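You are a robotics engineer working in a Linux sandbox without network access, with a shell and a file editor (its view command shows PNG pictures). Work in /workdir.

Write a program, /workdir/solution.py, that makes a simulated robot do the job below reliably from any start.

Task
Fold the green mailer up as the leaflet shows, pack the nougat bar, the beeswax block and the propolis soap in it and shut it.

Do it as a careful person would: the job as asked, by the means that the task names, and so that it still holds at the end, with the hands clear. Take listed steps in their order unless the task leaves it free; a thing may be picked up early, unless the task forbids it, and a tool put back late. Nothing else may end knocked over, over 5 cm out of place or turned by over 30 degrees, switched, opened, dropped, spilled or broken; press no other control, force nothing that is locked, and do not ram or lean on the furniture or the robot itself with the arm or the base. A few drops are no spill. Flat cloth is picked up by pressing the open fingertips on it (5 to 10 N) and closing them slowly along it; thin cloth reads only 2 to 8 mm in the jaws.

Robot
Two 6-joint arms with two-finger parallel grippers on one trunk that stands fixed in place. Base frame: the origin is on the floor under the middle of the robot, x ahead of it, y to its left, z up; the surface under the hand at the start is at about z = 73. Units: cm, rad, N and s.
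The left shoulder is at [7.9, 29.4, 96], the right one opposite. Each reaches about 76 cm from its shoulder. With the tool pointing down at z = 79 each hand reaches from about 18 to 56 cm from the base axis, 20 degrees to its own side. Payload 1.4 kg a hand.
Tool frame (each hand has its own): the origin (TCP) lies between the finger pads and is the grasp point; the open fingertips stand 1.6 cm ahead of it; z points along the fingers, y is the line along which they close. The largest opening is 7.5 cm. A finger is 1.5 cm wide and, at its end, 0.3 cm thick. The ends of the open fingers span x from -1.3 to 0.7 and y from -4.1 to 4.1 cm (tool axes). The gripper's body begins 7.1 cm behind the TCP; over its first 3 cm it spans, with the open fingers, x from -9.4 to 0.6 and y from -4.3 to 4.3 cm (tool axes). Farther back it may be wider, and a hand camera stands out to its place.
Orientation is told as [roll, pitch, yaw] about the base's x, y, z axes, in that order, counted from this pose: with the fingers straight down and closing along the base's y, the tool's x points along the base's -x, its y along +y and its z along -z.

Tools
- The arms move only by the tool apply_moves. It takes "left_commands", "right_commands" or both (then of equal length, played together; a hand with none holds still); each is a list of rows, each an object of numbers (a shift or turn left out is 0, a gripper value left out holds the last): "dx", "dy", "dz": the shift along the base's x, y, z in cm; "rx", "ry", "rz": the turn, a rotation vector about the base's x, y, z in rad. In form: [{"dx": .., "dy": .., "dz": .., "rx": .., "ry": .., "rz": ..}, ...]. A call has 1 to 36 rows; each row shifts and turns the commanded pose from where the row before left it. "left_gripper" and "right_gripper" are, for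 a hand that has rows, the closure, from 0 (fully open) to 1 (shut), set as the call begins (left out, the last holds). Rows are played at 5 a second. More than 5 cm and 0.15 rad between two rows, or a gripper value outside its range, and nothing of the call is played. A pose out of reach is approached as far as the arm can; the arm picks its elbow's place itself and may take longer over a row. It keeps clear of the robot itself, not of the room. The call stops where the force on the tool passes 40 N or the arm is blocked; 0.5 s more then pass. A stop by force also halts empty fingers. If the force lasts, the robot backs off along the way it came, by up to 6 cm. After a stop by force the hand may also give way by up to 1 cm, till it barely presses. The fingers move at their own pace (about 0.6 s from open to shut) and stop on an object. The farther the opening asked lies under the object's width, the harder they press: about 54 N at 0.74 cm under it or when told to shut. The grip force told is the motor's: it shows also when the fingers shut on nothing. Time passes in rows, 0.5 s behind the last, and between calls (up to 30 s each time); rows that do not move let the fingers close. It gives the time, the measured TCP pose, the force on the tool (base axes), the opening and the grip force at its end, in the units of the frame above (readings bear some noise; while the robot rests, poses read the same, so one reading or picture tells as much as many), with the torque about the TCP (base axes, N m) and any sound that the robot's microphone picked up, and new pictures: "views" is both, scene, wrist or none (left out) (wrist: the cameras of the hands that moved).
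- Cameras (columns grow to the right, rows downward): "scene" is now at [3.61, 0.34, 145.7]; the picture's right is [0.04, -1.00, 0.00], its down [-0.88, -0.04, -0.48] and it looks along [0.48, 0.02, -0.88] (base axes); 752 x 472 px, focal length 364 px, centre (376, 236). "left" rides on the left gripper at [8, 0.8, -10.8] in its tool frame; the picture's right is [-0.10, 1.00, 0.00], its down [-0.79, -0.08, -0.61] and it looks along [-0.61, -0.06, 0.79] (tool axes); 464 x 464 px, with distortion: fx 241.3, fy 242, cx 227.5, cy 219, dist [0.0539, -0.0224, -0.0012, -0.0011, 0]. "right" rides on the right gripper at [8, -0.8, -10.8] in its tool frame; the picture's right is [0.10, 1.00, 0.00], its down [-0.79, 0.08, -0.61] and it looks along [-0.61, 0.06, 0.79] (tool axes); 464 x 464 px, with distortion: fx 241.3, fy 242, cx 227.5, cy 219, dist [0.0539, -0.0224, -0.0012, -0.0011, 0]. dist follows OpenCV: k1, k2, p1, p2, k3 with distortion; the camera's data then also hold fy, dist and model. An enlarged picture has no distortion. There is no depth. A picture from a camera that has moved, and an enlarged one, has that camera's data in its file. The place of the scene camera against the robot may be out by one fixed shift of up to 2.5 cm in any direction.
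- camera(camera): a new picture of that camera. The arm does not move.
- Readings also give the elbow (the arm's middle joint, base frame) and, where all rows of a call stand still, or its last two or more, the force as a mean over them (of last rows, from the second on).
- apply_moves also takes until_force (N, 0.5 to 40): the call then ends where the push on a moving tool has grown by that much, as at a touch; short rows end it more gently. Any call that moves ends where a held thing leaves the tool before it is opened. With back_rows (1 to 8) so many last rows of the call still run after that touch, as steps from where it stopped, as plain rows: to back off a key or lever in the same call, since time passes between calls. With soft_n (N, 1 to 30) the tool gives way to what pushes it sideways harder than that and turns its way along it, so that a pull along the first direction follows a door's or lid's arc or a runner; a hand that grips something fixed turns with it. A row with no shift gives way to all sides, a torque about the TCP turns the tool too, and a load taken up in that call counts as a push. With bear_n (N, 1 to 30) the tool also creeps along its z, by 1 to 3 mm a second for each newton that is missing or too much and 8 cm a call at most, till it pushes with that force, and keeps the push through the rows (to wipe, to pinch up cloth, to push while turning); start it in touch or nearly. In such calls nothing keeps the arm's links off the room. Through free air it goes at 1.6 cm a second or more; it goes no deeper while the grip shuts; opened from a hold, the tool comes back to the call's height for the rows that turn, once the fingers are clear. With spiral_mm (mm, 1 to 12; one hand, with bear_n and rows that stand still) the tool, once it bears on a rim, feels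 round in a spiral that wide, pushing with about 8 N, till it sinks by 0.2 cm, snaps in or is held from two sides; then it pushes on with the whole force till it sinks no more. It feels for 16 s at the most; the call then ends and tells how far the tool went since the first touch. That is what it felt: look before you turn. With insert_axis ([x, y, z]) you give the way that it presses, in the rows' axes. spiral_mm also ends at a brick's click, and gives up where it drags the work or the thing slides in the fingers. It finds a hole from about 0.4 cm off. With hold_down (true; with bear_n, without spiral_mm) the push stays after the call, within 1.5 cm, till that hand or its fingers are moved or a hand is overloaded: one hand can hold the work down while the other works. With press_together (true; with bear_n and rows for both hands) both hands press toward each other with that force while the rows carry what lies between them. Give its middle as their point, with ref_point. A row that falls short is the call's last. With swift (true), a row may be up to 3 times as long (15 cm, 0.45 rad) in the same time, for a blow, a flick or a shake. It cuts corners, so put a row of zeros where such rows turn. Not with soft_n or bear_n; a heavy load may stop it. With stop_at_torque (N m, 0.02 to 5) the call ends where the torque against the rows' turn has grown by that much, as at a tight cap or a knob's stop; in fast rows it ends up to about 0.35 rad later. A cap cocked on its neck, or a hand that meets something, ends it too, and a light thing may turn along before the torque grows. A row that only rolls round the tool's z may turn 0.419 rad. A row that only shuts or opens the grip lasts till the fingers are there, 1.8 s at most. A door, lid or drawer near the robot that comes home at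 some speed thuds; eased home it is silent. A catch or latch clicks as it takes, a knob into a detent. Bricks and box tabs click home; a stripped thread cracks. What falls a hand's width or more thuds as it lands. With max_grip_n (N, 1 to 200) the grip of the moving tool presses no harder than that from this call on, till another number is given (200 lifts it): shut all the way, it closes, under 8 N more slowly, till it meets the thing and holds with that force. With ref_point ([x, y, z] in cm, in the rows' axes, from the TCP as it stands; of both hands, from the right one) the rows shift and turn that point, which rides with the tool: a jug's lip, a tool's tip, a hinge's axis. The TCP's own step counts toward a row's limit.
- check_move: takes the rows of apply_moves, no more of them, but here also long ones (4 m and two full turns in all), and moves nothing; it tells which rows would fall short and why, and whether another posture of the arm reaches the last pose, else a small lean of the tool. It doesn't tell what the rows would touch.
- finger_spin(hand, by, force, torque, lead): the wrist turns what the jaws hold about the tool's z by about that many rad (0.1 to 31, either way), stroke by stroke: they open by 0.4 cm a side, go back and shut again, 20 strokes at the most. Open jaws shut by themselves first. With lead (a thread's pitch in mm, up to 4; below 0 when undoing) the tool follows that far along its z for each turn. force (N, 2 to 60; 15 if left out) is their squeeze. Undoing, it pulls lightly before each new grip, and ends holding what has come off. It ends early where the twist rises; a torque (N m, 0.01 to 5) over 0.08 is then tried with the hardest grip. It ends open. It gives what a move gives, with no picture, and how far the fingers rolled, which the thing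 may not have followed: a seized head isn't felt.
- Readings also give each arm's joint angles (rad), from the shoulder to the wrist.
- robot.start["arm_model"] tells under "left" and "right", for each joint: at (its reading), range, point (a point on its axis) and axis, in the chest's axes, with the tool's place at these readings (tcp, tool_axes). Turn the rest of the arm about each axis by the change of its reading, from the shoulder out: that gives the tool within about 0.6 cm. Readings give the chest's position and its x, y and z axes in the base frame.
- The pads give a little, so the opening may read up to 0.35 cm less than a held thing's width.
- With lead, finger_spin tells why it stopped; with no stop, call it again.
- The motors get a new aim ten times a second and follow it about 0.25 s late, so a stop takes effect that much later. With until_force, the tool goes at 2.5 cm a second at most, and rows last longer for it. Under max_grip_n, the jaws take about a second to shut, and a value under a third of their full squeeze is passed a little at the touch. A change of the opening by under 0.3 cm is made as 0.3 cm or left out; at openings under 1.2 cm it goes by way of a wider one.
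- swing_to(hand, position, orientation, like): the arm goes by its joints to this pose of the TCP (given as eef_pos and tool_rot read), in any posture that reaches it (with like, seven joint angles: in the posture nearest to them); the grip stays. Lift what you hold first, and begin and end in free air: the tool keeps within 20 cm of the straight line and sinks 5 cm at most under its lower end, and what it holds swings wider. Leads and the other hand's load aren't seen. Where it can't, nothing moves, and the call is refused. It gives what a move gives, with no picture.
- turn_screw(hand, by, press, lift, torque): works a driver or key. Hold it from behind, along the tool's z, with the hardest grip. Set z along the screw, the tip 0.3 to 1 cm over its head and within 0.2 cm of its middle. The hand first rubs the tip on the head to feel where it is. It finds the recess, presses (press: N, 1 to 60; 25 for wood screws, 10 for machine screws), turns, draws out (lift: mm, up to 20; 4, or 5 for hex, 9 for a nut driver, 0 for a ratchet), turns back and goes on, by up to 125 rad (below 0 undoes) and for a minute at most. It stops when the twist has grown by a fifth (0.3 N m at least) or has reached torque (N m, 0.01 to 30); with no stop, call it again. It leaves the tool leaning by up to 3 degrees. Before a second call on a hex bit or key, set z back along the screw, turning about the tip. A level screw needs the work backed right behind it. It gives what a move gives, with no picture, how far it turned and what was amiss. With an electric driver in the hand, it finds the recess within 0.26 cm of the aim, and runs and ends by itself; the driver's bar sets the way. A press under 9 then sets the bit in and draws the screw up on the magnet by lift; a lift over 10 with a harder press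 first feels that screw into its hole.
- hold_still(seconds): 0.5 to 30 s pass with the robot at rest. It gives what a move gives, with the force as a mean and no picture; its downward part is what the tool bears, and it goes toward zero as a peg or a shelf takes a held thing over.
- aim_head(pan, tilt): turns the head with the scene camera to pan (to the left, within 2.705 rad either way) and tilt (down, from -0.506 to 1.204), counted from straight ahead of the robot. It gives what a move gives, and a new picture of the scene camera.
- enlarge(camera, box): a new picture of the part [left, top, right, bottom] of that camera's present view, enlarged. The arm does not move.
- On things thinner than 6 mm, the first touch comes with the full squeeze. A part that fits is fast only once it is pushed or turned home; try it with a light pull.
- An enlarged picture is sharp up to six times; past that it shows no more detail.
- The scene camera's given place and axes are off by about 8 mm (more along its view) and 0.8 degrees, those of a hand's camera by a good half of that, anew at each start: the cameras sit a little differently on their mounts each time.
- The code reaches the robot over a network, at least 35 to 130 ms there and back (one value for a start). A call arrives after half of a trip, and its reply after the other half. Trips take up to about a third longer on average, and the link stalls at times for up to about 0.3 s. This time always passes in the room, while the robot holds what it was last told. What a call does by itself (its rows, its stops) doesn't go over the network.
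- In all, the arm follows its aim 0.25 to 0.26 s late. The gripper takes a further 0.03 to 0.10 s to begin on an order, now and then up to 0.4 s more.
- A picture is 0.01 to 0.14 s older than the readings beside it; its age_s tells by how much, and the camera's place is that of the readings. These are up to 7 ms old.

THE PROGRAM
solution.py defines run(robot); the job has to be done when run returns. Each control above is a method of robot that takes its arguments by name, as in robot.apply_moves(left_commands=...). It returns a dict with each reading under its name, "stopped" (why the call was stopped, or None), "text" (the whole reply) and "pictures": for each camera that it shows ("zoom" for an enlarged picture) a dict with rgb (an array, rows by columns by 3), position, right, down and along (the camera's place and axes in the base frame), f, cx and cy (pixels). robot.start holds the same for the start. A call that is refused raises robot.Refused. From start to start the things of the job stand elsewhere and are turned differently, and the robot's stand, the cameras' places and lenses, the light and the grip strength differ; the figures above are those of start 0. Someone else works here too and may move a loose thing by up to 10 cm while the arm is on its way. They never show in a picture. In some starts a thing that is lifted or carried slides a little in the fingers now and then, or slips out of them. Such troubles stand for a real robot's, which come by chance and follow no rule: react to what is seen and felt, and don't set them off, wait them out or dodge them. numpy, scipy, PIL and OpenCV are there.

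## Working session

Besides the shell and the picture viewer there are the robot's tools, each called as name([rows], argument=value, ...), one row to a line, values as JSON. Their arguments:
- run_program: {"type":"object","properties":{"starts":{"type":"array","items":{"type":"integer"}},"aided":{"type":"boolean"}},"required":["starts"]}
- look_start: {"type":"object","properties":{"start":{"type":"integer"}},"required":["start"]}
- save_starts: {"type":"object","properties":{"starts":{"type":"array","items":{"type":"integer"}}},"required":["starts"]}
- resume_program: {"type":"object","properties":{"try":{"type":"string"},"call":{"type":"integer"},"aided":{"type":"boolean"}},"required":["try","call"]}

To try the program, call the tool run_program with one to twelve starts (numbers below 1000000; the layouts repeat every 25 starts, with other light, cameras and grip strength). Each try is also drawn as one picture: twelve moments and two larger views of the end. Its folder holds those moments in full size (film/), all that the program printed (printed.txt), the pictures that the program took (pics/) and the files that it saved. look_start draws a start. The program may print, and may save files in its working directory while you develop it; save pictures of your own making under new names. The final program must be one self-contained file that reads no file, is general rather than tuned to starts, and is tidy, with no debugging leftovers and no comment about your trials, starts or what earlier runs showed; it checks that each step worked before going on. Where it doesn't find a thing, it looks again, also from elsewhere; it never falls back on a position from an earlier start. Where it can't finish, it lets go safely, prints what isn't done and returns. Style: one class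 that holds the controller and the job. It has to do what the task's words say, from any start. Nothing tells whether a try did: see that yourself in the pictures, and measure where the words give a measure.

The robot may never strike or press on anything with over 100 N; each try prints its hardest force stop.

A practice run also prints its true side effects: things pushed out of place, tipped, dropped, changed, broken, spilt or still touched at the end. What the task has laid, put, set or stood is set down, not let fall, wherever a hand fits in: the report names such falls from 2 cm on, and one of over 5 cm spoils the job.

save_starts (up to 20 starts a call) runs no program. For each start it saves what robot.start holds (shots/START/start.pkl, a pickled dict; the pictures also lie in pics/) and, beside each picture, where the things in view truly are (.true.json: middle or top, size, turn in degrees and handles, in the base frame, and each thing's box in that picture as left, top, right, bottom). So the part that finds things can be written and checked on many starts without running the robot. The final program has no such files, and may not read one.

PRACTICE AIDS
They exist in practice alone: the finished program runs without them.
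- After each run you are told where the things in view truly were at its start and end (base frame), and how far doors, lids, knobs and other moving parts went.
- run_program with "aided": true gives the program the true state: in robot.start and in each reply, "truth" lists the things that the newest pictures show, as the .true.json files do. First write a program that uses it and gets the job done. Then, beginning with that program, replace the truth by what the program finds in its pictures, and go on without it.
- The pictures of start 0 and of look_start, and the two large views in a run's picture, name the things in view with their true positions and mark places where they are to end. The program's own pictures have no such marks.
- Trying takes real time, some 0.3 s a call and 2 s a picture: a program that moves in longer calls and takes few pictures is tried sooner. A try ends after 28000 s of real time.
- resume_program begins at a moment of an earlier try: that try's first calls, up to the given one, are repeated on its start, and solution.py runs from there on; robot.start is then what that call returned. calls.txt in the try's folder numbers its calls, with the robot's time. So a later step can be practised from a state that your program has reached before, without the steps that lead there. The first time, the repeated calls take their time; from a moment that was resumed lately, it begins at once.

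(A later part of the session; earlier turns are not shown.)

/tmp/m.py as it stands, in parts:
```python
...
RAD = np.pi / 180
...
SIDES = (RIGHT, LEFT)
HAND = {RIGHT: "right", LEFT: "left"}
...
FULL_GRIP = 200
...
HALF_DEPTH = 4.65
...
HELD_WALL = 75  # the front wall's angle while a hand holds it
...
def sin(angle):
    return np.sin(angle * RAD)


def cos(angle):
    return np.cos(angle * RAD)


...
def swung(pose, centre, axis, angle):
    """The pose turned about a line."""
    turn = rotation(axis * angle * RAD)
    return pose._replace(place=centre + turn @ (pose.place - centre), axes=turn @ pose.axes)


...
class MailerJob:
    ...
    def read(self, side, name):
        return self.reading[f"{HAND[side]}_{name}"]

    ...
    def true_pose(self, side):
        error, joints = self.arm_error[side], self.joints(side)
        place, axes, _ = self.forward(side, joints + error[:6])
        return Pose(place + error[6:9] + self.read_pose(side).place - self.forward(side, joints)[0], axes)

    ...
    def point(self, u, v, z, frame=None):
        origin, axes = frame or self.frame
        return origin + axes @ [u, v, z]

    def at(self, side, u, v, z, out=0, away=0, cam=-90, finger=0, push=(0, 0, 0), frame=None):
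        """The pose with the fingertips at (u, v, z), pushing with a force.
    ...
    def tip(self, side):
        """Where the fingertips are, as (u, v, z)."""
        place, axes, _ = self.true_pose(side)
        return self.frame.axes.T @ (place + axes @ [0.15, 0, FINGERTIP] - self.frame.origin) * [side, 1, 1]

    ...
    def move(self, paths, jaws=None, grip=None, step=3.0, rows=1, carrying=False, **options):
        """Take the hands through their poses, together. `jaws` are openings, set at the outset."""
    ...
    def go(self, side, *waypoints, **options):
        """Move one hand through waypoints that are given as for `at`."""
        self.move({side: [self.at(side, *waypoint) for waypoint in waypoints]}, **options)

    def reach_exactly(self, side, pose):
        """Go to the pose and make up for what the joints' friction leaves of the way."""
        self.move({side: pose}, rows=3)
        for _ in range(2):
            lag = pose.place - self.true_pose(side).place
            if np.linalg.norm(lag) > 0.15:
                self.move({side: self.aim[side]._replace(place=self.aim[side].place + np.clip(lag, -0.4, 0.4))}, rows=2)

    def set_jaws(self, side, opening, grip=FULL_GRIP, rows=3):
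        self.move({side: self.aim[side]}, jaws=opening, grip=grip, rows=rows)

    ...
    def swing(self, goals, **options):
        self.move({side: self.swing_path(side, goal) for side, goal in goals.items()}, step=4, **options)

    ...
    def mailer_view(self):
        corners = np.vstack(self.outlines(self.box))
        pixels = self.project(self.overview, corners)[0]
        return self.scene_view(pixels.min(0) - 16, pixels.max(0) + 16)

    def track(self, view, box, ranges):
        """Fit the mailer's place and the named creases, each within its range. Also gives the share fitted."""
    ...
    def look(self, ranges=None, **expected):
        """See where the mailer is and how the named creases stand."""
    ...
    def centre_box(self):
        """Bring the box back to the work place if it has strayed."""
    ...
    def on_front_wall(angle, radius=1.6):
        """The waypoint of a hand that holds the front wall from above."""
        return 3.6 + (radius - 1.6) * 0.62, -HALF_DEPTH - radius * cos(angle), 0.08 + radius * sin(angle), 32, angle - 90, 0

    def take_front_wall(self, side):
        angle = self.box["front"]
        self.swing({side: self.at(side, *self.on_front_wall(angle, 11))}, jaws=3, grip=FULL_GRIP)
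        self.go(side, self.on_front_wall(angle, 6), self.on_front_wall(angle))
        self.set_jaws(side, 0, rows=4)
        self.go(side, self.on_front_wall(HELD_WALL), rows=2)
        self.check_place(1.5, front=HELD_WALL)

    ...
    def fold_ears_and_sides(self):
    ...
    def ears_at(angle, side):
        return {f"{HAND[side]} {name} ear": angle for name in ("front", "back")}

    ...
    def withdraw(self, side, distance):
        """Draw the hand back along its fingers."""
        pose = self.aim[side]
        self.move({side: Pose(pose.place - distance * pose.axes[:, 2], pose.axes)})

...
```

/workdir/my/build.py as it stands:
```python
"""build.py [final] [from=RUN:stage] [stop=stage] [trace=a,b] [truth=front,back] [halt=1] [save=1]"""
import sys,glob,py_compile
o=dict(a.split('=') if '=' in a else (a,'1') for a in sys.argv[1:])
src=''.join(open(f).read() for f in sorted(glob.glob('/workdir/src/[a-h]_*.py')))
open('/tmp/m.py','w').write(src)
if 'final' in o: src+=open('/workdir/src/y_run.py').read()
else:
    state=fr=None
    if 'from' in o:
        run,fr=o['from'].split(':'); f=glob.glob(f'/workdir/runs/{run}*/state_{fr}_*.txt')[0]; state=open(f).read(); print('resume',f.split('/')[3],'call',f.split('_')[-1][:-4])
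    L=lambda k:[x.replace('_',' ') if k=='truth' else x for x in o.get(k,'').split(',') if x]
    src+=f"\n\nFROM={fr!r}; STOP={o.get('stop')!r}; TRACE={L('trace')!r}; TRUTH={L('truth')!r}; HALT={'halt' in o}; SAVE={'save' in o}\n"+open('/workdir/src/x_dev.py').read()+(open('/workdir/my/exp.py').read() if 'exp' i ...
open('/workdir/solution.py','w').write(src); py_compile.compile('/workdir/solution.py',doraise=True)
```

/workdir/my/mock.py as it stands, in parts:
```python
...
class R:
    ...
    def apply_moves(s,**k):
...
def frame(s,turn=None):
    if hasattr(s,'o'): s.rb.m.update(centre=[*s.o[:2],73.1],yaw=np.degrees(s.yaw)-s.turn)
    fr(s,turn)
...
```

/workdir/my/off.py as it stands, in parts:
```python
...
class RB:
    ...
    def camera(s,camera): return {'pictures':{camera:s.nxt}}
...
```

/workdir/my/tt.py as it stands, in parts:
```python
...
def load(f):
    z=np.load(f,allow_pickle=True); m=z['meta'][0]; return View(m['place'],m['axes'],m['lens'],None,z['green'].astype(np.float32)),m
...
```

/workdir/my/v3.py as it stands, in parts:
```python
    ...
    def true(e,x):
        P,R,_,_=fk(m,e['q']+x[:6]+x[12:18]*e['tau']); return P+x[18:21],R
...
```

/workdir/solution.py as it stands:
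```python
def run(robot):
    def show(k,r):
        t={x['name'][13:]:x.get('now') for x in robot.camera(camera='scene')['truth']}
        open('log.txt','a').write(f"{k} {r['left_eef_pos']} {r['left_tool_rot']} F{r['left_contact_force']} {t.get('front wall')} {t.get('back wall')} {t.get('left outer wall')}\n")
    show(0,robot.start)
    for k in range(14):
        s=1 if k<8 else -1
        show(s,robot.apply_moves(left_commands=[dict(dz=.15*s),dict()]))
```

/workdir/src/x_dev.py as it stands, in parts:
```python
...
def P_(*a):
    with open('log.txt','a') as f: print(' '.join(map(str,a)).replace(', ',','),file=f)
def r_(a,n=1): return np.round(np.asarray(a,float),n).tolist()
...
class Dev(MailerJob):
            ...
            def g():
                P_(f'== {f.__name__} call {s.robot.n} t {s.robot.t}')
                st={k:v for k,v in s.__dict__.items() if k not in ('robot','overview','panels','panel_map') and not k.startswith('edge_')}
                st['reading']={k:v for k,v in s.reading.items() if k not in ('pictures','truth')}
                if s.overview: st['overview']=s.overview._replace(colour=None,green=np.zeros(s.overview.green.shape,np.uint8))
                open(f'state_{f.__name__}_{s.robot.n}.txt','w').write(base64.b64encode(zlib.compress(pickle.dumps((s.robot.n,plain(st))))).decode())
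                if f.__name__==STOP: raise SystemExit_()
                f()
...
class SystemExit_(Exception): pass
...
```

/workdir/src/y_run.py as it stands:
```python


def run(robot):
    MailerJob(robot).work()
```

```bash
cd /workdir && for r in 102_start118 105_start103 106_start103 107_start103 104_start100; do echo "# $r"; grep -E "push_tab|roll_side|lock_side|heard" runs/$r/log.txt | cut -c1-150 | head -16; done
```

```text
# 102_start118
== lock_sides call 249 t 0
  300 roll_side:1371 r[15.8,-0.1,1.6] e[0.3,-0.2,-0.1] F[2,2,-2] w0.0 Ro=35 Rt=1 Lo=14 Lt=1 F=92 B=90
  302 roll_side:1372 r[10.4,-0.1,3.5] e[0.4,-0.1,-0.1] F[2,2,-2] w0.0 Ro=57 Rt=1 Lo=14 Lt=1
  304 roll_side:1373 r[9.0,-0.0,7.3] e[0.5,-0.0,-0.2] F[2,-2,0] w0.0 Ro=82 Rt=3 Lo=14 Lt=1
  306 roll_side:1376 r[9.8,-0.1,5.9] e[0.3,-0.1,0.1] F[0,-3,0] w6.0 Ro=90 Rt=7 Lo=14 Lt=1
  308 roll_side:1376 r[7.5,0.3,4.8] e[0.6,0.3,0.2] F[8,-2,6] w5.9 Ro=91 Rt=31 Lo=14 Lt=1
  310 roll_side:1376 r[6.8,0.4,3.9] e[0.2,0.3,0.3] F[2,3,1] w4.7 Ro=90 Rt=72 Lo=14 Lt=1
  312 roll_side:1376 r[6.5,0.5,2.9] e[-0.3,0.4,0.5] F[-1,1,2] w3.6 Ro=90 Rt=100 Lo=14 Lt=1
  314 roll_side:1376 r[6.5,0.4,1.7] e[-0.2,0.3,0.3] F[1,-3,3] w3.6 Ro=90 Rt=99 Lo=14 Lt=1 F=92
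  316 roll_side:1376 r[6.8,0.3,1.5] e[-0.2,0.2,0.3] F[2,-2,1] w2.9 Ro=90 Rt=99 Lo=14 Lt=1 F=92
  318 roll_side:1380 r[8.2,0.1,1.7] e[0.2,0.0,0.0] F[-4,2,-2] w0.8 Ro=90 Rt=69 Lo=14 Lt=1
  320 roll_side:1381 r[8.2,0.1,1.7] e[0.2,0.0,0.0] F[-1,-1,-1] w0.9 Ro=90 Rt=69 Lo=14 Lt=1
  322 roll_side:1383 r[8.2,-0.0,1.5] e[0.3,-0.1,0.5] F[2,-5,11] w0.9 Ro=90 Rt=70 Lo=14 Lt=1
  heard click roll_side:1383
  324 roll_side:1383 r[8.2,0.0,1.2] e[0.3,-0.0,0.7] F[2,-7,22] w0.9 Ro=90 Rt=82 Lo=14 Lt=1
  326 roll_side:1383 r[8.2,0.2,0.7] e[0.3,0.1,0.8] F[1,-6,24] w0.9 Ro=90 Rt=86 Lo=14 Lt=1
# 105_start103
== lock_sides call 266 t 0
  308 roll_side:1389 r[15.3,-0.0,1.4] e[-0.2,-0.0,-0.1] F[1,1,0] w0.0 Ro=36 Rt=1 Ri=1 Rbe=79 Rfe=87
  310 roll_side:1390 r[10.0,0.1,3.3] e[-0.0,0.1,-0.3] F[2,2,-2] w0.0 Ro=63 Rt=1 Ri=1 Rbe=85 Rfe=88
  312 roll_side:1391 r[8.3,0.1,7.3] e[-0.2,0.1,-0.2] F[1,4,-2] w0.0 Ro=89 Rt=3 Ri=1 Rbe=89 Rfe=89
  314 roll_side:1394 r[9.3,0.1,5.9] e[-0.2,0.1,0.1] F[1,-2,1] w6.0 Ro=90 Rt=11 Ri=9 Rbe=90 Rfe=90
  316 roll_side:1394 r[6.8,0.3,4.9] e[-0.1,0.3,0.3] F[3,0,5] w6.0 Ro=90 Rt=44 Ri=12 Rbe=90 Rfe=90
  318 roll_side:1394 r[6.3,0.4,3.9] e[-0.3,0.3,0.3] F[1,3,2] w4.8 Ro=90 Rt=69 Ri=20 Rbe=90 Rfe=90
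  320 roll_side:1394 r[6.4,0.4,2.6] e[-0.4,0.4,0.2] F[0,3,2] w3.5 Ro=90 Rt=68 Ri=64 Rbe=90 Rfe=90
  322 roll_side:1394 r[6.4,0.5,1.7] e[-0.3,0.4,0.2] F[2,-2,3] w3.5 Ro=90 Rt=68 Ri=76 F=92 Rbe=90 Rfe=90
  324 roll_side:1394 r[6.8,0.4,1.4] e[-0.3,0.4,0.2] F[1,-1,-1] w2.8 Ro=89 Rt=71 Ri=86 F=92 Rbe=89 Rfe=89
  326 push_tab_home:1400 r[7.8,0.2,1.6] e[-0.1,0.2,-0.1] F[-2,4,-3] w0.8 Ro=90 Rt=67 Ri=113 F=92 Rbe=90 Rfe=90
  328 push_tab_home:1403 r[7.9,0.2,1.6] e[-0.0,0.2,-0.1] F[-1,1,-3] w0.9 Ro=90 Rt=67 Ri=113 F=92 Rbe=90 Rfe=90
  330 push_tab_home:1405 r[7.9,0.3,1.2] e[-0.0,0.2,0.2] F[2,-2,3] w0.9 Ro=90 Rt=67 Ri=113 F=92 Rbe=90 Rfe=90
  332 push_tab_home:1405 r[7.8,0.2,1.1] e[-0.1,0.2,0.6] F[3,-3,14] w0.9 Ro=90 Rt=67 Ri=113 F=92 Rbe=90 Rfe=90
  334 push_tab_home:1405 r[7.9,0.3,0.6] e[-0.0,0.3,0.8] F[3,-5,22] w0.9 Ro=90 Rt=69 Ri=111 F=91 Rbe=90 Rfe=90
  336 push_tab_home:1408 r[7.9,0.4,0.8] e[-0.0,0.3,0.2] F[-2,3,4] w0.9 Ro=90 Rt=69 Ri=111 F=91 Rbe=90 Rfe=90
# 106_start103
# 107_start103
== lock_sides call 266 t 0
  357 roll_side:1390 r[15.4,0.1,1.3] e[-0.1,0.1,-0.1] F[2,2,-1] w0.0 Rt=1 F=93 B=90
  361 roll_side:1391 r[10.0,0.1,3.3] e[-0.0,0.1,-0.3] F[1,1,-2] w0.0 Rt=1 F=93
  365 roll_side:1392 r[8.3,0.1,7.3] e[-0.2,0.1,-0.2] F[1,-4,0] w0.0 Rt=2
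  369 roll_side:1395 r[9.3,0.1,5.9] e[-0.1,0.1,0.1] F[1,0,1] w5.9 Rt=10 F=93
  373 roll_side:1395 r[6.7,0.4,5.0] e[-0.1,0.4,0.4] F[4,-2,5] w5.9 Rt=42 F=93
  377 roll_side:1395 r[6.3,0.4,3.9] e[-0.3,0.4,0.3] F[2,3,3] w4.7 Rt=69 B=90
  STOP 378 roll_side:1395 stopped in row 4 (right hand): the held thing left the tool; the commanded pose is now the measured one []
  382 roll_side:1395 r[6.5,0.5,2.7] e[-0.4,0.5,0.3] F[-1,3,2] w3.6 Rt=68 F=92
  384 roll_side:1395 r[6.4,0.4,1.7] e[-0.3,0.4,0.3] F[1,-2,3] w3.6 Rt=68 F=92 B=89
  386 roll_side:1395 r[6.8,0.3,1.3] e[-0.3,0.2,0.1] F[-1,2,3] w3.0 Rt=72 F=92 B=89
# 104_start100
== lock_sides call 257 t 0
```

```bash
cd /workdir && ls runs/103_start124/state* runs/103_start118/state* | grep lock && python - <<'E'
import json,glob
f=sorted(glob.glob('/workdir/shots/*/pics/*scene.true.json'))[0]
d=json.load(open(f)); d=d if isinstance(d,list) else d.get('things',d)
for t in d:
    if 'right' in t['name'] and ('top' in t['name'] or 'inner' in t['name']) or t['name']=='green mailer': print(t)
E
cat > my/exp.py <<'E'
class Dev(Dev):
    def log(s,tag,vis=False):
        s.robot.camera(camera='scene'); fr=set(s.robot.fresh)
        for c in ('right','left'):
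            if not {'front wall','back wall'}<=fr: s.robot.camera(camera=c); fr|=s.robot.fresh
        tr=s.robot.tr; g=lambda n: f"{tr[n]['now']:.1f}" if n in fr else '-'
        o=f"{s.robot.n} {tag} F{g('front wall')} B{g('back wall')} t{tr['green mailer']['tilt']}"
        for d in SIDES:
            a=s.frame.axes.T@s.true_pose(d).axes[:,2]
            o+=f" {HAND[d][0]}{r_(s.tip(d)[1:],2)} a{np.arctan2(-a[1],-a[2])/RAD:.1f} f{(s.frame.axes.T@s.read(d,'contact_force'))[2]:.0f}"
        if vis:
            b,f=s.track(s.mailer_view(),{**s.box,'front':88,'back':88},{'front':(70,98),'back':(70,98)}); o+=f" vis {b['front']:.1f} {b['back']:.1f}"
        P_(o)
    def ear_grip(s,side,end):
        seen = s.box["back" if end > 0 else "front"]
        lean = min(end * (90 - seen) - 21, 12)
        def on_ear(wall):
            return (end * (HALF_DEPTH + 1.6 * cos(wall) - 3 * sin(wall)), 0.15 + 1.6 * sin(wall) + 3 * cos(wall), 0, lean - end * (wall - seen))
        def turned_in(wall, force):
            crease = s.frame.axes @ [0, end * cos(wall), sin(wall)]
            return swung(s.at(side, 8, *on_ear(wall), push=(0, 0, -force)), s.point(side * 8, end * HALF_DEPTH, 0), crease, -side * end * 8)
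        v, *_ = grip = on_ear(seen)
        s.go(side, (8.8, v + 4 * np.tan(lean * RAD), 7, 3, lean), (8.5, *grip), jaws=4, grip=FULL_GRIP)
        s.go(side, (8, *grip), jaws=0, rows=4)
        return turned_in
    def square_walls(s, side):
        holder = -side
        s.fold_ears_and_sides(); s.centre_box(); s.take_front_wall(holder)
        s.swing({side: s.at(side, 12, 1, 10, 10)})
        f=s.ear_grip(side,1); s.log('grip')
        for w,n in ((80,6),(89,10),(94,11),(98,11),(102,11)):
            s.move({side:f(w,n)},rows=3); s.log(f'b{w}',w>90)
        s.set_jaws(holder, 3)
        s.go(holder, s.on_front_wall(HELD_WALL, 9), (13, -2, 10, 15, -30, -60), (9, 0.6, 7, 0, -45), (9, 1.6, 4, 0, -45), (8.7, 1.6, 0.9, 0, -45), jaws=4.2)
        s.go(holder, (8, 1.6, 0.8, 0, -45), jaws=0.7, rows=4)
        s.look({"front": (55, 85), "back": (75, 95)}, front=71, back=90, **s.ears_at(90, holder))
        s.reach_exactly(holder, s.at(holder, 8, 0.3, 0.7, 0, -35)); s.log('reach')
        s.set_jaws(holder, 0); s.log('shut')
        s.move({holder: s.aim[holder]._replace(wrench=s.at(holder, 8, 0.3, 0.7, 0, -35, push=(0, 0, -6)).wrench)}, jaws=0, grip=22, rows=3); s.log('light')
        s.move({side:s.true_pose(side)},rows=3); s.log('unload')
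        s.set_jaws(side,1.6); s.log('open')
        s.withdraw(side,6); s.log('away')
        f=s.ear_grip(side,-1); s.log('grip')
        for w,n in ((80,6),(85,10),(89,11),(92,11),(95,11),(98,11)):
            s.move({side:f(w,n)},rows=3); s.log(f'f{w}',w>88)
        s.move({side:s.true_pose(side)},rows=3); s.log('unload',1)
        p=s.true_pose(side)
        for a in (2,4,6,8):
            s.move({side:swung(p,s.point(0,-HALF_DEPTH,0.15),s.frame.axes[:,0],a)},rows=3); s.log(f'back{a}',1)
        s.move({side:s.true_pose(side)},rows=3); s.log('unload')
        s.set_jaws(holder,0); s.set_jaws(side,1.6); s.withdraw(side,6); s.log('away',1)
        raise SystemExit_()
E
python my/build.py from=103_start124:lock_sides halt exp
```

```text
runs/103_start118/state_lock_sides_278.txt
runs/103_start124/state_lock_sides_273.txt
{'name': 'green mailer', 'centre': [33.2, 1.4, 73.1], 'size': [16.6, 9.3, 0.3], 'yaw': -114.0, 'tilt': 0, 'foot_top_z': [73.0, 73.3], 'box': [332, 240, 423, 310]}
{'name': 'green mailer right wall top', 'centre': [27.8, -10.9, 73.1], 'moves': 'turns', 'axis': [-0.92, 0.4, 0.0], 'pivot': [27.9, -10.6, 73.1], 'now': -0.0, 'shut_open': [90.0, 0.0], 'box': [428, 282, 447, 321]}
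{'name': 'green mailer right inner wall', 'centre': [26.7, -13.3, 73.1], 'handles': [[26.1, -14.8, 73.1]], 'moves': 'turns', 'axis': [-0.92, 0.4, 0.0], 'pivot': [27.6, -11.2, 73.1], 'now': 0.0, 'shut_open': [90.0, 0.0], 'box': [431, 284, 467, 330]}
resume 103_start124 call 273
```

resume_program(try="103_start124", call=273, aided=true)

```text
start 124: the program ran to its end; ended at 429 s after 115 calls; force stops 0; side effects: parcel left front ear is still touched; parcel left back ear is still touched; picture: runs/109_start124/film.png
truly, at the start (base frame, cm): green mailer middle [33.4, -1.7, 73.1], turned -111.0 degrees; nougat bar middle [32.3, 23.6, 73.8], turned -120.0 degrees; green mailer inside top [33.7, -1.9, 73.3], turned -111.0 degrees; beeswax block middle [20.9, 15.3, 73.8], turned -113.0 degrees; propolis soap middle [30.1, -31.7, 73.9], turned -99.0 degrees; green mailer right outer wall middle [29.5, -11.7, 73.1], turned to -0.0 degrees (shut 90.0, open 0.0); green mailer right wall top middle [28.5, -14.3, 73.1], turned to -0.0 degrees (shut 90.0, open 0.0); green mailer right back ear middle [36.2, -13.5, 73.1], turned to 0.0 degrees (shut 90.0, open 0.0); green mailer right inner wall middle [27.6, -16.8, 73.1], turned to 0.0 degrees (shut 90.0, open 0.0); green mailer right front ear middle [23.3, -8.5, 73.1], turned to -0.0 degrees (shut 90.0, open 0.0); green mailer back wall middle [39.9, -4.2, 73.1], turned to -0.0 degrees (shut 90.0, open 0.0); green mailer right lid wing middle [43.2, -15.0, 73.1], turned to 0.0 degrees (shut 90.0, open 0.0); green mailer front wall middle [26.8, 0.8, 73.1], turned to 0.0 degrees (shut 90.0, open 0.0); green mailer left front ear middle [30.5, 10.1, 73.1], turned to -0.0 degrees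 (shut 90.0, open 0.0); green mailer lid middle [46.4, -6.7, 73.1], turned to -0.0 degrees (shut 90.0, open 0.0); green mailer left wall top middle [38.2, 10.9, 73.1], turned to -0.0 degrees (shut 90.0, open 0.0)
truly, at the end (base frame, cm): green mailer middle [40.5, -0.1, 73.1], turned -87.0 degrees; green mailer inside top [40.9, -0.1, 73.3], turned -87.0 degrees; propolis soap middle [39.8, -36.6, 73.9], turned -166.0 degrees; green mailer left back ear middle [42.6, 8.1, 75.3], turned to 86.0 degrees (shut 90.0, open 0.0); green mailer left outer wall middle [39.9, 10.5, 73.6], turned to 11.2 degrees (shut 90.0, open 0.0); green mailer left front ear middle [36.6, 7.8, 75.9], turned to 83.5 degrees (shut 90.0, open 0.0); green mailer left wall top middle [39.7, 13.2, 74.1], turned to 1.2 degrees (shut 90.0, open 0.0); green mailer left inner wall middle [39.6, 15.8, 74.8], turned to 1.2 degrees (shut 90.0, open 0.0); green mailer right lid wing middle [46.4, -8.7, 82.4], turned to -1.4 degrees (shut 90.0, open 0.0); green mailer left lid wing middle [45.4, 9.0, 82.4], turned to 0.0 degrees (shut 90.0, open 0.0); green mailer tuck flap middle [47.2, 0.2, 88.7], turned to 0.6 degrees (shut 90.0, open 0.0); green mailer lid middle [45.9, 0.2, 82.3], turned to -15.3 degrees (shut 90.0, open 0.0); green mailer back wall middle [45.0, 0.1, 75.6], turned to 93.1 degrees (shut 90.0, open 0.0); green mailer front wall middle [35.1, -0.5, 75.4], turned to 71.8 degrees (shut 90.0, open 0.0); green mailer right front ear middle [37.4, -9.0, 75.9], turned to 70.8 degrees (shut 90.0, open 0.0); green mailer right back ear middle [43.5, -7.9, 75.3], turned to 93.1 degrees (shut 90.0, open 0.0)
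truly, parts that move: green mailer right outer wall turns from 90 (shut) to 0 (open) degrees: -0 at the start, -0 to 85.2 on the way, 39.1 at the end; green mailer right wall top turns from 90 (shut) to 0 (open) degrees: -0 at the start, -0 to 8.5 on the way, 1.3 at the end; green mailer right back ear turns from 90 (shut) to 0 (open) degrees: 0 at the start, -4.7 to 138.3 on the way, 93.1 at the end; green mailer right inner wall turns from 90 (shut) to 0 (open) degrees: 0 at the start, 0 to 7.3 on the way, 1.4 at the end; green mailer right front ear turns from 90 (shut) to 0 (open) degrees: -0 at the start, -8.8 to 140.9 on the way, 70.8 at the end; green mailer back wall turns from 90 (shut) to 0 (open) degrees: -0 at the start, -0 to 137.6 on the way, 93.1 at the end; green mailer right lid wing turns from 90 (shut) to 0 (open) degrees: 0 at the start, -1.8 to 0.1 on the way, -1.4 at the end; green mailer front wall turns from 90 (shut) to 0 (open) degrees: 0 at the start, 0 to 139.6 on the way, 71.8 at the end
```

```bash
cd /workdir && cat runs/109*/log.txt | cut -c1-170
```

```text
== lock_sides call 273 t 0
 L278 take_front_wall:1247 [40.2,-0.2,-90.8] 0.99 d[0.1,-0.1,0.2]
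282 grip F73.8 B50.4 t1 r[3.24,3.7] a11.9 f3 l[-4.9,1.8] a-15.8 f2
284 b80 F73.7 B74.0 t1 r[2.08,2.64] a-11.8 f9 l[-4.9,1.8] a-15.7 f0
286 b89 F73.7 B83.0 t1 r[1.7,2.13] a-20.5 f11 l[-4.9,1.8] a-15.7 f0
288 b94 F73.7 B87.7 t1 r[1.46,1.82] a-25.0 f14 l[-4.9,1.8] a-15.9 f1 vis 74.3 85.3
291 b98 F73.7 B92.0 t1 r[1.36,1.57] a-29.3 f14 l[-4.89,1.79] a-15.9 f0 vis 74.4 89.6
294 b102 F74.2 B93.2 t0 r[1.24,1.4] a-33.4 f20 l[-4.89,1.75] a-15.9 f0 vis 74.3 91.7
 L299 square_walls:1879 [40.3,-0.2,-91.0] 0.97 d[0.1,-0.1,0.0] F=72 B=92 Lfe(90/73) Lbe(90/74) Lo(39/-0) Rbe(69/98)
  STOP 300 square_walls:1880 stopped in row 3 (left hand): the held thing left the tool; the commanded pose is now the measured one []
  STOP 301 square_walls:1880 None ['row 1 (row 1: the arm would meet the other arm; short by 0.4 cm and 0.017 rad)']
  STOP 302 square_walls:1880 None ['row 1 (row 1: the arm would meet the other arm; short by 0.3 cm and 0.0 rad)']
  STOP 304 square_walls:1880 None ['row 2 (row 2: the arm would meet the other arm; short by 0.3 cm and 0.0 rad)']
  STOP 305 square_walls:1880 None ['row 1 (row 1: the arm would meet the other arm; short by 0.5 cm and 0.0 rad)']
308 reach F- B93.2 t0 r[1.48,1.65] a-34.2 f3 l[1.13,0.88] a-37.0 f-1
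312 shut F- B93.2 t0 r[1.49,1.67] a-34.2 f1 l[1.15,0.92] a-36.9 f1
316 light F- B93.2 t0 r[1.46,1.65] a-34.1 f3 l[0.97,0.72] a-36.5 f2
320 unload F- B93.1 t2 r[2.04,2.3] a-35.2 f0 l[1.15,0.78] a-36.9 f3
324 open F- B93.2 t0 r[2.86,2.89] a-37.0 f-2 l[1.02,0.75] a-36.6 f3
328 away F- B93.2 t0 r[-0.09,8.09] a-38.1 f-1 l[0.97,0.72] a-36.5 f4
333 grip F71.9 B- t0 r[-0.33,4.17] a-43.3 f1 l[0.99,0.69] a-36.5 f4
335 f80 F71.9 B93.2 t0 r[-1.09,3.26] a-32.7 f2 l[0.99,0.69] a-36.5 f4
337 f85 F71.9 B93.2 t0 r[-1.42,2.82] a-26.5 f2 l[0.99,0.69] a-36.5 f4
339 f89 F71.9 B93.2 t0 r[-1.13,2.59] a-23.0 f1 l[0.99,0.69] a-36.5 f4 vis 72.1 91.6
344 f92 F71.9 B- t0 r[-0.88,2.46] a-20.5 f1 l[0.99,0.69] a-36.5 f2 vis 72.1 91.6
349 f95 F71.9 B- t0 r[-0.6,2.41] a-18.1 f0 l[0.99,0.69] a-36.5 f3 vis 72.1 91.6
354 f98 F71.9 B- t0 r[-0.5,2.36] a-15.2 f1 l[0.99,0.69] a-36.5 f3 vis 72.1 88.6
357 unload F71.9 B93.1 t0 r[0.93,3.77] a-18.2 f-0 l[0.99,0.69] a-36.5 f3 vis 72.1 88.2
362 back2 F- B93.1 t0 r[2.19,5.28] a-23.4 f-3 l[0.99,0.69] a-36.5 f4 vis 72.2 88.5
367 back4 F- B93.1 t0 r[2.28,5.47] a-25.6 f-2 l[0.99,0.69] a-36.5 f4 vis 72.0 90.0
372 back6 F- B93.1 t0 r[2.16,5.77] a-27.6 f-0 l[0.99,0.69] a-36.5 f4 vis 72.2 91.3
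377 back8 F- B93.1 t0 r[2.08,5.96] a-29.7 f-1 l[0.99,0.69] a-36.5 f4 vis 72.1 91.3
382 unload F- B93.1 t0 r[3.81,7.35] a-33.4 f-2 l[0.99,0.69] a-36.6 f4
386 away F71.8 B93.1 t0 r[0.92,12.52] a-34.0 f-2 l[1.0,0.68] a-36.5 f6 vis 72.0 91.3
END 387 428.4 5
F=72 B=93 L=-15 T=1 Lfe=84 Lbe=86 Lo=11 Lt=1 Li=1 Lw=0 Rfe=71 Rbe=93 Rw=-1
```

```bash
cd /workdir && cat > solution.py <<'E'
def run(robot):
    f=open('log.txt','w')
    def show(tag,r): print(tag,r['stopped'],'short by' in r['text'],r['right_eef_pos'],r['right_contact_force'],r['left_eef_pos'],file=f)
    Z=[{}]*3
    r=robot.apply_moves(right_commands=[{'dy':-4}]*7,left_commands=[{'dy':3}]*7,right_gripper=1,left_gripper=1)
    def press():
        z=r['right_eef_pos'][2]
        return robot.apply_moves(right_commands=[{'dz':-(z-73.7)/12}]*12+Z)
    r=press(); show('pressed',r)
    r=robot.apply_moves(left_commands=[{'dx':5}]*10); show('left short',r)
    r=robot.apply_moves(left_commands=[{'dx':-5}]*6); show('left back',r)
    r=robot.apply_moves(right_commands=[{'dz':1}]*4+Z); show('right up 4',r)
    r=press(); show('pressed',r)
    r=robot.apply_moves(left_commands=[{'dz':-1}]*30,until_force=10); show('left stop',r)
    r=robot.apply_moves(left_commands=[{'dz':2}]*3); show('left up',r)
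    r=robot.apply_moves(right_commands=[{'dz':1}]*4+Z); show('right up 4',r)
    print([k for k in r if k not in robot.start],r['text'][:700],file=f)
E
```

```text
(no output)
```

run_program(starts=[0], aided=true)

```text
start 0: the program ran to its end; ended at 21 s after 9 calls; force stops 0; side effects: none; picture: runs/110_start0/film.png
truly, at the start (base frame, cm): green mailer middle [33.2, 1.4, 73.1], turned -114.0 degrees; nougat bar middle [45.2, 22.1, 73.8], turned -7.0 degrees; green mailer inside top [33.6, 1.3, 73.3], turned -114.0 degrees; beeswax block middle [60.1, 24.6, 73.8], turned -47.0 degrees; propolis soap middle [29.1, -28.7, 73.9], turned -76.0 degrees; green mailer right outer wall middle [28.9, -8.4, 73.1], turned to -0.0 degrees (shut 90.0, open 0.0); green mailer right back ear middle [35.5, -10.5, 73.1], turned to 0.0 degrees (shut 90.0, open 0.0); green mailer right wall top middle [27.8, -10.9, 73.1], turned to -0.0 degrees (shut 90.0, open 0.0); green mailer right inner wall middle [26.7, -13.3, 73.1], turned to 0.0 degrees (shut 90.0, open 0.0); green mailer right front ear middle [22.9, -4.9, 73.1], turned to -0.0 degrees (shut 90.0, open 0.0); green mailer right lid wing middle [42.4, -12.4, 73.1], turned to 0.0 degrees (shut 90.0, open 0.0); green mailer back wall middle [39.7, -1.4, 73.1], turned to -0.0 degrees (shut 90.0, open 0.0); green mailer left inner wall middle [39.7, 16.2, 73.1], turned to 0.0 degrees (shut 90.0, open 0.0); green mailer left wall top middle [38.6, 13.8, 73.1], turned to -0.0 degrees (shut 90.0, open 0.0); green mailer left front ear middle [30.9, 13.3, 73.1], turned to -0.0 degrees (shut 90.0, open 0.0); green mailer left outer wall middle [37.5, 11.3, 73.1], turned to -0.0 degrees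 (shut 90.0, open 0.0)
truly, at the end (base frame, cm): green mailer middle [33.2, 1.4, 73.1], turned -114.0 degrees; nougat bar middle [45.2, 22.1, 73.8], turned -7.0 degrees; green mailer inside top [33.6, 1.3, 73.3], turned -114.0 degrees; beeswax block middle [60.1, 24.6, 73.8], turned -47.0 degrees; propolis soap middle [29.1, -28.7, 73.9], turned -76.0 degrees; green mailer right inner wall middle [26.7, -13.3, 73.1], turned to 0.0 degrees (shut 90.0, open 0.0); green mailer right wall top middle [27.8, -10.9, 73.1], turned to -0.0 degrees (shut 90.0, open 0.0); green mailer right lid wing middle [42.4, -12.4, 73.1], turned to 0.0 degrees (shut 90.0, open 0.0); green mailer right back ear middle [35.5, -10.5, 73.1], turned to 0.0 degrees (shut 90.0, open 0.0); green mailer right outer wall middle [28.9, -8.4, 73.1], turned to -0.0 degrees (shut 90.0, open 0.0); green mailer right front ear middle [22.9, -4.9, 73.1], turned to -0.0 degrees (shut 90.0, open 0.0); green mailer lid middle [46.0, -4.2, 73.1], turned to -0.0 degrees (shut 90.0, open 0.0); green mailer tuck flap middle [51.9, -6.8, 73.1], turned to -0.0 degrees (shut 90.0, open 0.0); green mailer back wall middle [39.7, -1.4, 73.1], turned to -0.0 degrees (shut 90.0, open 0.0); green mailer left front ear middle [30.9, 13.3, 73.1], turned to -0.0 degrees (shut 90.0, open 0.0); green mailer left inner wall middle [39.7, 16.2, 73.1], turned to 0.0 degrees (shut 90.0, open 0.0)
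truly, parts that move: green mailer right outer wall turns from 90 (shut) to 0 (open) degrees: -0 at the start, -0 to -0 on the way, -0 at the end; green mailer right back ear turns from 90 (shut) to 0 (open) degrees: 0 at the start, 0 to 0 on the way, 0 at the end; green mailer right wall top turns from 90 (shut) to 0 (open) degrees: -0 at the start, -0 to -0 on the way, -0 at the end; green mailer right inner wall turns from 90 (shut) to 0 (open) degrees: 0 at the start, 0 to 0 on the way, 0 at the end; green mailer right front ear turns from 90 (shut) to 0 (open) degrees: -0 at the start, -0 to -0 on the way, -0 at the end; green mailer right lid wing turns from 90 (shut) to 0 (open) degrees: 0 at the start, 0 to 0 on the way, 0 at the end; green mailer back wall turns from 90 (shut) to 0 (open) degrees: -0 at the start, -0 to -0 on the way, -0 at the end; green mailer left inner wall turns from 90 (shut) to 0 (open) degrees: 0 at the start, 0 to 0 on the way, 0 at the end
```

```bash
cd /workdir && cat runs/110*/log.txt | cut -c1-260 | head -12
```

```text
pressed None False [31.95, -37.76, 74.45] [0.9, 0.8, 22.2] [34.78, 40.08, 97.53]
left short None True [31.94, -37.76, 74.45] [1.4, 2.1, 23.0] [44.33, 40.02, 97.37]
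left back None False [31.94, -37.77, 74.45] [0.9, -0.5, 23.8] [14.21, 39.94, 97.41]
right up 4 None False [32.0, -37.82, 77.71] [0.9, 0.1, -1.0] [14.2, 39.93, 97.41]
pressed None False [31.98, -37.76, 74.44] [-0.8, 0.6, 21.1] [14.2, 39.93, 97.4]
left stop None True [31.98, -37.76, 74.44] [-0.3, 0.7, 22.3] [14.26, 39.93, 87.72]
left up None False [31.98, -37.76, 74.44] [0.4, -0.1, 22.1] [14.27, 39.91, 93.67]
right up 4 None False [31.96, -37.75, 77.68] [-0.5, -1.0, -1.0] [14.29, 39.92, 93.68]
['left_mean force', 'right_mean force', "right joints allow a turn about the tool's z of"] t: 21.4
left_eef_pos: [14.29, 39.92, 93.68]
left_tool_rot: [0.007, -0.002, 0.003]
left_contact_force: [0.8, -0.6, 0.5]
```

```bash
cd /workdir && cat > solution.py <<'E'
def run(robot):
    f=open('log.txt','w')
    def show(tag,r): print(tag,r['stopped'],'short by' in r['text'],r['right_eef_pos'],r['right_contact_force'],r['left_eef_pos'],r['left_contact_force'],file=f)
    Z=[{}]*3
    r=robot.apply_moves(right_commands=[{'dy':-4}]*7,left_commands=[{'dy':3}]*7,right_gripper=1,left_gripper=1)
    def press():
        z=r['right_eef_pos'][2]
        return robot.apply_moves(right_commands=[{'dz':-(z-73.7)/12}]*12+Z)
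    r=press(); show('pressed',r)
    r=robot.apply_moves(left_commands=[{'dz':-1}]*30,until_force=10); show('left stop',r)
    r=robot.apply_moves(left_commands=[{'dz':2}]*3); show('left up',r)
    r=robot.apply_moves(right_commands=[{'dz':1}]*4+Z); show('right up 4',r)
    r=press(); show('pressed',r)
    r=robot.apply_moves(left_commands=[{'dx':5}]*10,right_commands=[{}]*10); show('left short both',r)
    r=robot.apply_moves(right_commands=[{'dz':1}]*4+Z); show('right up 4',r)
E
```

```text
(no output)
```

resume_program(try="110_start0", call=0)

```text
refused: call: 1 to 9 in that try
```

```bash
cd /workdir && cat runs/111*/log.txt | cut -c1-260 | head -12
```

```text
cat: 'runs/111*/log.txt': No such file or directory
```

run_program(starts=[0], aided=true)

```text
start 0: the program ran to its end; ended at 26 s after 8 calls; force stops 0; side effects: none; picture: runs/111_start0/film.png
truly, at the start (base frame, cm): green mailer middle [33.2, 1.4, 73.1], turned -114.0 degrees; nougat bar middle [45.2, 22.1, 73.8], turned -7.0 degrees; green mailer inside top [33.6, 1.3, 73.3], turned -114.0 degrees; beeswax block middle [60.1, 24.6, 73.8], turned -47.0 degrees; propolis soap middle [29.1, -28.7, 73.9], turned -76.0 degrees; green mailer right outer wall middle [28.9, -8.4, 73.1], turned to -0.0 degrees (shut 90.0, open 0.0); green mailer right back ear middle [35.5, -10.5, 73.1], turned to 0.0 degrees (shut 90.0, open 0.0); green mailer right wall top middle [27.8, -10.9, 73.1], turned to -0.0 degrees (shut 90.0, open 0.0); green mailer right inner wall middle [26.7, -13.3, 73.1], turned to 0.0 degrees (shut 90.0, open 0.0); green mailer right front ear middle [22.9, -4.9, 73.1], turned to -0.0 degrees (shut 90.0, open 0.0); green mailer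 right lid wing middle [42.4, -12.4, 73.1], turned to 0.0 degrees (shut 90.0, open 0.0); green mailer back wall middle [39.7, -1.4, 73.1], turned to -0.0 degrees (shut 90.0, open 0.0); green mailer left inner wall middle [39.7, 16.2, 73.1], turned to 0.0 degrees (shut 90.0, open 0.0); green mailer left wall top middle [38.6, 13.8, 73.1], turned to -0.0 degrees (shut 90.0, open 0.0); green mailer left front ear middle [30.9, 13.3, 73.1], turned to -0.0 degrees (shut 90.0, open 0.0); green mailer left outer wall middle [37.5, 11.3, 73.1], turned to -0.0 degrees (shut 90.0, open 0.0)
truly, at the end (base frame, cm): green mailer middle [33.2, 1.4, 73.1], turned -114.0 degrees; nougat bar middle [45.2, 22.1, 73.8], turned -7.0 degrees; green mailer inside top [33.6, 1.3, 73.3], turned -114.0 degrees; beeswax block middle [60.1, 24.6, 73.8], turned -47.0 degrees; propolis soap middle [29.1, -28.7, 73.9], turned -76.0 degrees; green mailer right inner wall middle [26.7, -13.3, 73.1], turned to 0.0 degrees (shut 90.0, open 0.0); green mailer right wall top middle [27.8, -10.9, 73.1], turned to -0.0 degrees (shut 90.0, open 0.0); green mailer right lid wing middle [42.4, -12.4, 73.1], turned to 0.0 degrees (shut 90.0, open 0.0); green mailer right back ear middle [35.5, -10.5, 73.1], turned to 0.0 degrees (shut 90.0, open 0.0); green mailer left inner wall middle [39.7, 16.2, 73.1], turned to 0.0 degrees (shut 90.0, open 0.0); green mailer right outer wall middle [28.9, -8.4, 73.1], turned to -0.0 degrees (shut 90.0, open 0.0); green mailer left wall top middle [38.6, 13.8, 73.1], turned to -0.0 degrees (shut 90.0, open 0.0); green mailer left outer wall middle [37.5, 11.3, 73.1], turned to -0.0 degrees (shut 90.0, open 0.0); green mailer right front ear middle [22.9, -4.9, 73.1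], turned to -0.0 degrees (shut 90.0, open 0.0); green mailer left back ear middle [43.5, 7.8, 73.1], turned to 0.0 degrees (shut 90.0, open 0.0); green mailer left front ear middle [30.9, 13.3, 73.1], turned to -0.0 degrees (shut 90.0, open 0.0)
truly, parts that move: green mailer right outer wall turns from 90 (shut) to 0 (open) degrees: -0 at the start, -0 to -0 on the way, -0 at the end; green mailer right back ear turns from 90 (shut) to 0 (open) degrees: 0 at the start, 0 to 0 on the way, 0 at the end; green mailer right wall top turns from 90 (shut) to 0 (open) degrees: -0 at the start, -0 to -0 on the way, -0 at the end; green mailer right inner wall turns from 90 (shut) to 0 (open) degrees: 0 at the start, 0 to 0 on the way, 0 at the end; green mailer right front ear turns from 90 (shut) to 0 (open) degrees: -0 at the start, -0 to -0 on the way, -0 at the end; green mailer right lid wing turns from 90 (shut) to 0 (open) degrees: 0 at the start, 0 to 0 on the way, 0 at the end; green mailer back wall turns from 90 (shut) to 0 (open) degrees: -0 at the start, -0 to -0 on the way, -0 at the end; green mailer left inner wall turns from 90 (shut) to 0 (open) degrees: 0 at the start, 0 to 0 on the way, 0 at the end
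```

```bash
cd /workdir && cat runs/111*/log.txt | cut -c1-260 | head -12
```

```text
pressed None False [31.95, -37.76, 74.45] [0.9, 0.8, 22.2] [34.78, 40.08, 97.53] [-0.9, -0.1, 0.9]
left stop stopped in row 24 (left hand): the force on the tool changed by as much as was asked; the commanded pose now lies on the row's line, as far along as the tool got False [32.0, -37.84, 74.57] [0.8, 1.6, 5.0] [34.68, 40.04, 74.54] [2.1, -0.1, 1.6]
left up None False [32.01, -37.83, 74.57] [0.9, 0.1, 4.9] [34.67, 39.91, 80.51] [1.7, 0.3, -2.8]
right up 4 None False [31.92, -37.84, 78.29] [1.6, 0.8, -0.6] [34.67, 39.95, 80.55] [0.2, 0.2, -1.3]
pressed None False [31.86, -37.78, 74.47] [-0.7, 0.7, 19.1] [34.68, 39.95, 80.55] [1.6, -0.4, -0.8]
left short both None True [31.85, -37.79, 74.47] [-0.4, 0.6, 19.8] [53.81, 40.14, 80.76] [-1.2, -0.1, 0.3]
right up 4 None False [31.91, -37.77, 77.73] [-0.5, 0.5, -1.2] [53.7, 40.09, 80.59] [-1.2, 0.3, 0.9]
```

```bash
cd /workdir && cat > solution.py <<'E'
def run(robot):
    f=open('log.txt','w')
    def show(tag,r): print(tag,r['stopped'],r['right_eef_pos'],r['right_contact_force'],r['left_eef_pos'],{k:v for k,v in r.items() if k not in robot.start and 'mean' not in k and 'joints allow' not in k},file=f)
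    show('s',robot.start)
    print(robot.check_move(right_commands=[{}],left_commands=[{}])['text'][:600],file=f)
    print(robot.check_move(right_commands=[{'dz':1}],left_commands=[{'dx':60}])['text'][:600],file=f)
    r=robot.apply_moves(left_commands=[{'dx':5}]*8+[{'dx':-5}]*8,right_commands=[{}]*16); show('out and back',r)
    print([l for l in r['text'].split('\n') if 'short' in l or 'command' in l],file=f)
    r=robot.apply_moves(left_commands=[{'dx':5}]*8,right_commands=[{}]*8); show('out',r)
    print([l for l in r['text'].split('\n') if 'short' in l or 'command' in l],file=f)
    r=robot.apply_moves(left_commands=[{'dx':-5}]*4); show('back 20',r)
E
```

```text
(no output)
```

resume_program(try="111_start0", call=2)

```text
start 0: the program ran to its end; ended at 9 s after 5 calls; force stops 0; side effects: none; picture: runs/112_start0/film.png
truly, at the start (base frame, cm): green mailer middle [33.2, 1.4, 73.1], turned -114.0 degrees; nougat bar middle [45.2, 22.1, 73.8], turned -7.0 degrees; green mailer inside top [33.6, 1.3, 73.3], turned -114.0 degrees; beeswax block middle [60.1, 24.6, 73.8], turned -47.0 degrees; propolis soap middle [29.1, -28.7, 73.9], turned -76.0 degrees; green mailer right outer wall middle [28.9, -8.4, 73.1], turned to -0.0 degrees (shut 90.0, open 0.0); green mailer right back ear middle [35.5, -10.5, 73.1], turned to 0.0 degrees (shut 90.0, open 0.0); green mailer right wall top middle [27.8, -10.9, 73.1], turned to -0.0 degrees (shut 90.0, open 0.0); green mailer right inner wall middle [26.7, -13.3, 73.1], turned to 0.0 degrees (shut 90.0, open 0.0); green mailer right front ear middle [22.9, -4.9, 73.1], turned to -0.0 degrees (shut 90.0, open 0.0); green mailer right lid wing middle [42.4, -12.4, 73.1], turned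 to 0.0 degrees (shut 90.0, open 0.0); green mailer back wall middle [39.7, -1.4, 73.1], turned to -0.0 degrees (shut 90.0, open 0.0); green mailer left inner wall middle [39.7, 16.2, 73.1], turned to 0.0 degrees (shut 90.0, open 0.0); green mailer left wall top middle [38.6, 13.8, 73.1], turned to -0.0 degrees (shut 90.0, open 0.0); green mailer left front ear middle [30.9, 13.3, 73.1], turned to -0.0 degrees (shut 90.0, open 0.0); green mailer left outer wall middle [37.5, 11.3, 73.1], turned to -0.0 degrees (shut 90.0, open 0.0)
truly, at the end (base frame, cm): green mailer middle [33.2, 1.4, 73.1], turned -114.0 degrees; nougat bar middle [45.2, 22.1, 73.8], turned -7.0 degrees; green mailer inside top [33.6, 1.3, 73.3], turned -114.0 degrees; beeswax block middle [60.1, 24.6, 73.8], turned -47.0 degrees; propolis soap middle [29.1, -28.7, 73.9], turned -76.0 degrees; green mailer right inner wall middle [26.7, -13.3, 73.1], turned to 0.0 degrees (shut 90.0, open 0.0); green mailer right wall top middle [27.8, -10.9, 73.1], turned to -0.0 degrees (shut 90.0, open 0.0); green mailer right lid wing middle [42.4, -12.4, 73.1], turned to 0.0 degrees (shut 90.0, open 0.0); green mailer right back ear middle [35.5, -10.5, 73.1], turned to 0.0 degrees (shut 90.0, open 0.0); green mailer right outer wall middle [28.9, -8.4, 73.1], turned to -0.0 degrees (shut 90.0, open 0.0); green mailer right front ear middle [22.9, -4.9, 73.1], turned to -0.0 degrees (shut 90.0, open 0.0); green mailer lid middle [46.0, -4.2, 73.1], turned to -0.0 degrees (shut 90.0, open 0.0); green mailer left front ear middle [30.9, 13.3, 73.1], turned to -0.0 degrees (shut 90.0, open 0.0); green mailer tuck flap middle [51.9, -6.8, 73.1], turned to -0.0 degrees (shut 90.0, open 0.0); green mailer back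 wall middle [39.7, -1.4, 73.1], turned to -0.0 degrees (shut 90.0, open 0.0); green mailer left inner wall middle [39.7, 16.2, 73.1], turned to 0.0 degrees (shut 90.0, open 0.0)
truly, parts that move: green mailer right outer wall turns from 90 (shut) to 0 (open) degrees: -0 at the start, -0 to -0 on the way, -0 at the end; green mailer right back ear turns from 90 (shut) to 0 (open) degrees: 0 at the start, 0 to 0 on the way, 0 at the end; green mailer right wall top turns from 90 (shut) to 0 (open) degrees: -0 at the start, -0 to -0 on the way, -0 at the end; green mailer right inner wall turns from 90 (shut) to 0 (open) degrees: 0 at the start, 0 to 0 on the way, 0 at the end; green mailer right front ear turns from 90 (shut) to 0 (open) degrees: -0 at the start, -0 to -0 on the way, -0 at the end; green mailer right lid wing turns from 90 (shut) to 0 (open) degrees: 0 at the start, 0 to 0 on the way, 0 at the end; green mailer back wall turns from 90 (shut) to 0 (open) degrees: -0 at the start, -0 to -0 on the way, -0 at the end; green mailer left inner wall turns from 90 (shut) to 0 (open) degrees: 0 at the start, 0 to 0 on the way, 0 at the end
```

```bash
cd /workdir && cat runs/112*/log.txt | cut -c1-520 | head -14
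```

```text
s None [31.95, -37.77, 74.44] [1.1, -0.2, 24.3] [34.78, 40.08, 97.53] {}
every row is in reach
left hand would fall short: row 1 (row 1: joint 4 at its end (1 is at the shoulder); short by 50.5 cm and 0.0 rad; no clear posture reaches the last pose from here)
out and back None [31.95, -37.77, 74.44] [1.5, -0.4, 22.6] [44.37, 39.97, 97.4] {'left hand out of reach, approached as far as the arm can': 'row 2 (row 2: joint 4 at its end (1 is at the shoulder); short by 0.5 cm and 0.0 rad)'}
['left hand out of reach, approached as far as the arm can: row 2 (row 2: joint 4 at its end (1 is at the shoulder); short by 0.5 cm and 0.0 rad)']
out None [31.95, -37.77, 74.44] [1.6, 1.8, 23.3] [44.66, 39.98, 97.29] {'left hand out of reach, approached as far as the arm can': 'row 1 (row 1: joint 4 at its end (1 is at the shoulder); short by 4.7 cm and 0.0 rad)'}
['left hand out of reach, approached as far as the arm can: row 1 (row 1: joint 4 at its end (1 is at the shoulder); short by 4.7 cm and 0.0 rad)']
back 20 None [31.94, -37.78, 74.44] [1.1, -0.6, 23.0] [24.68, 39.99, 97.23] {}
```

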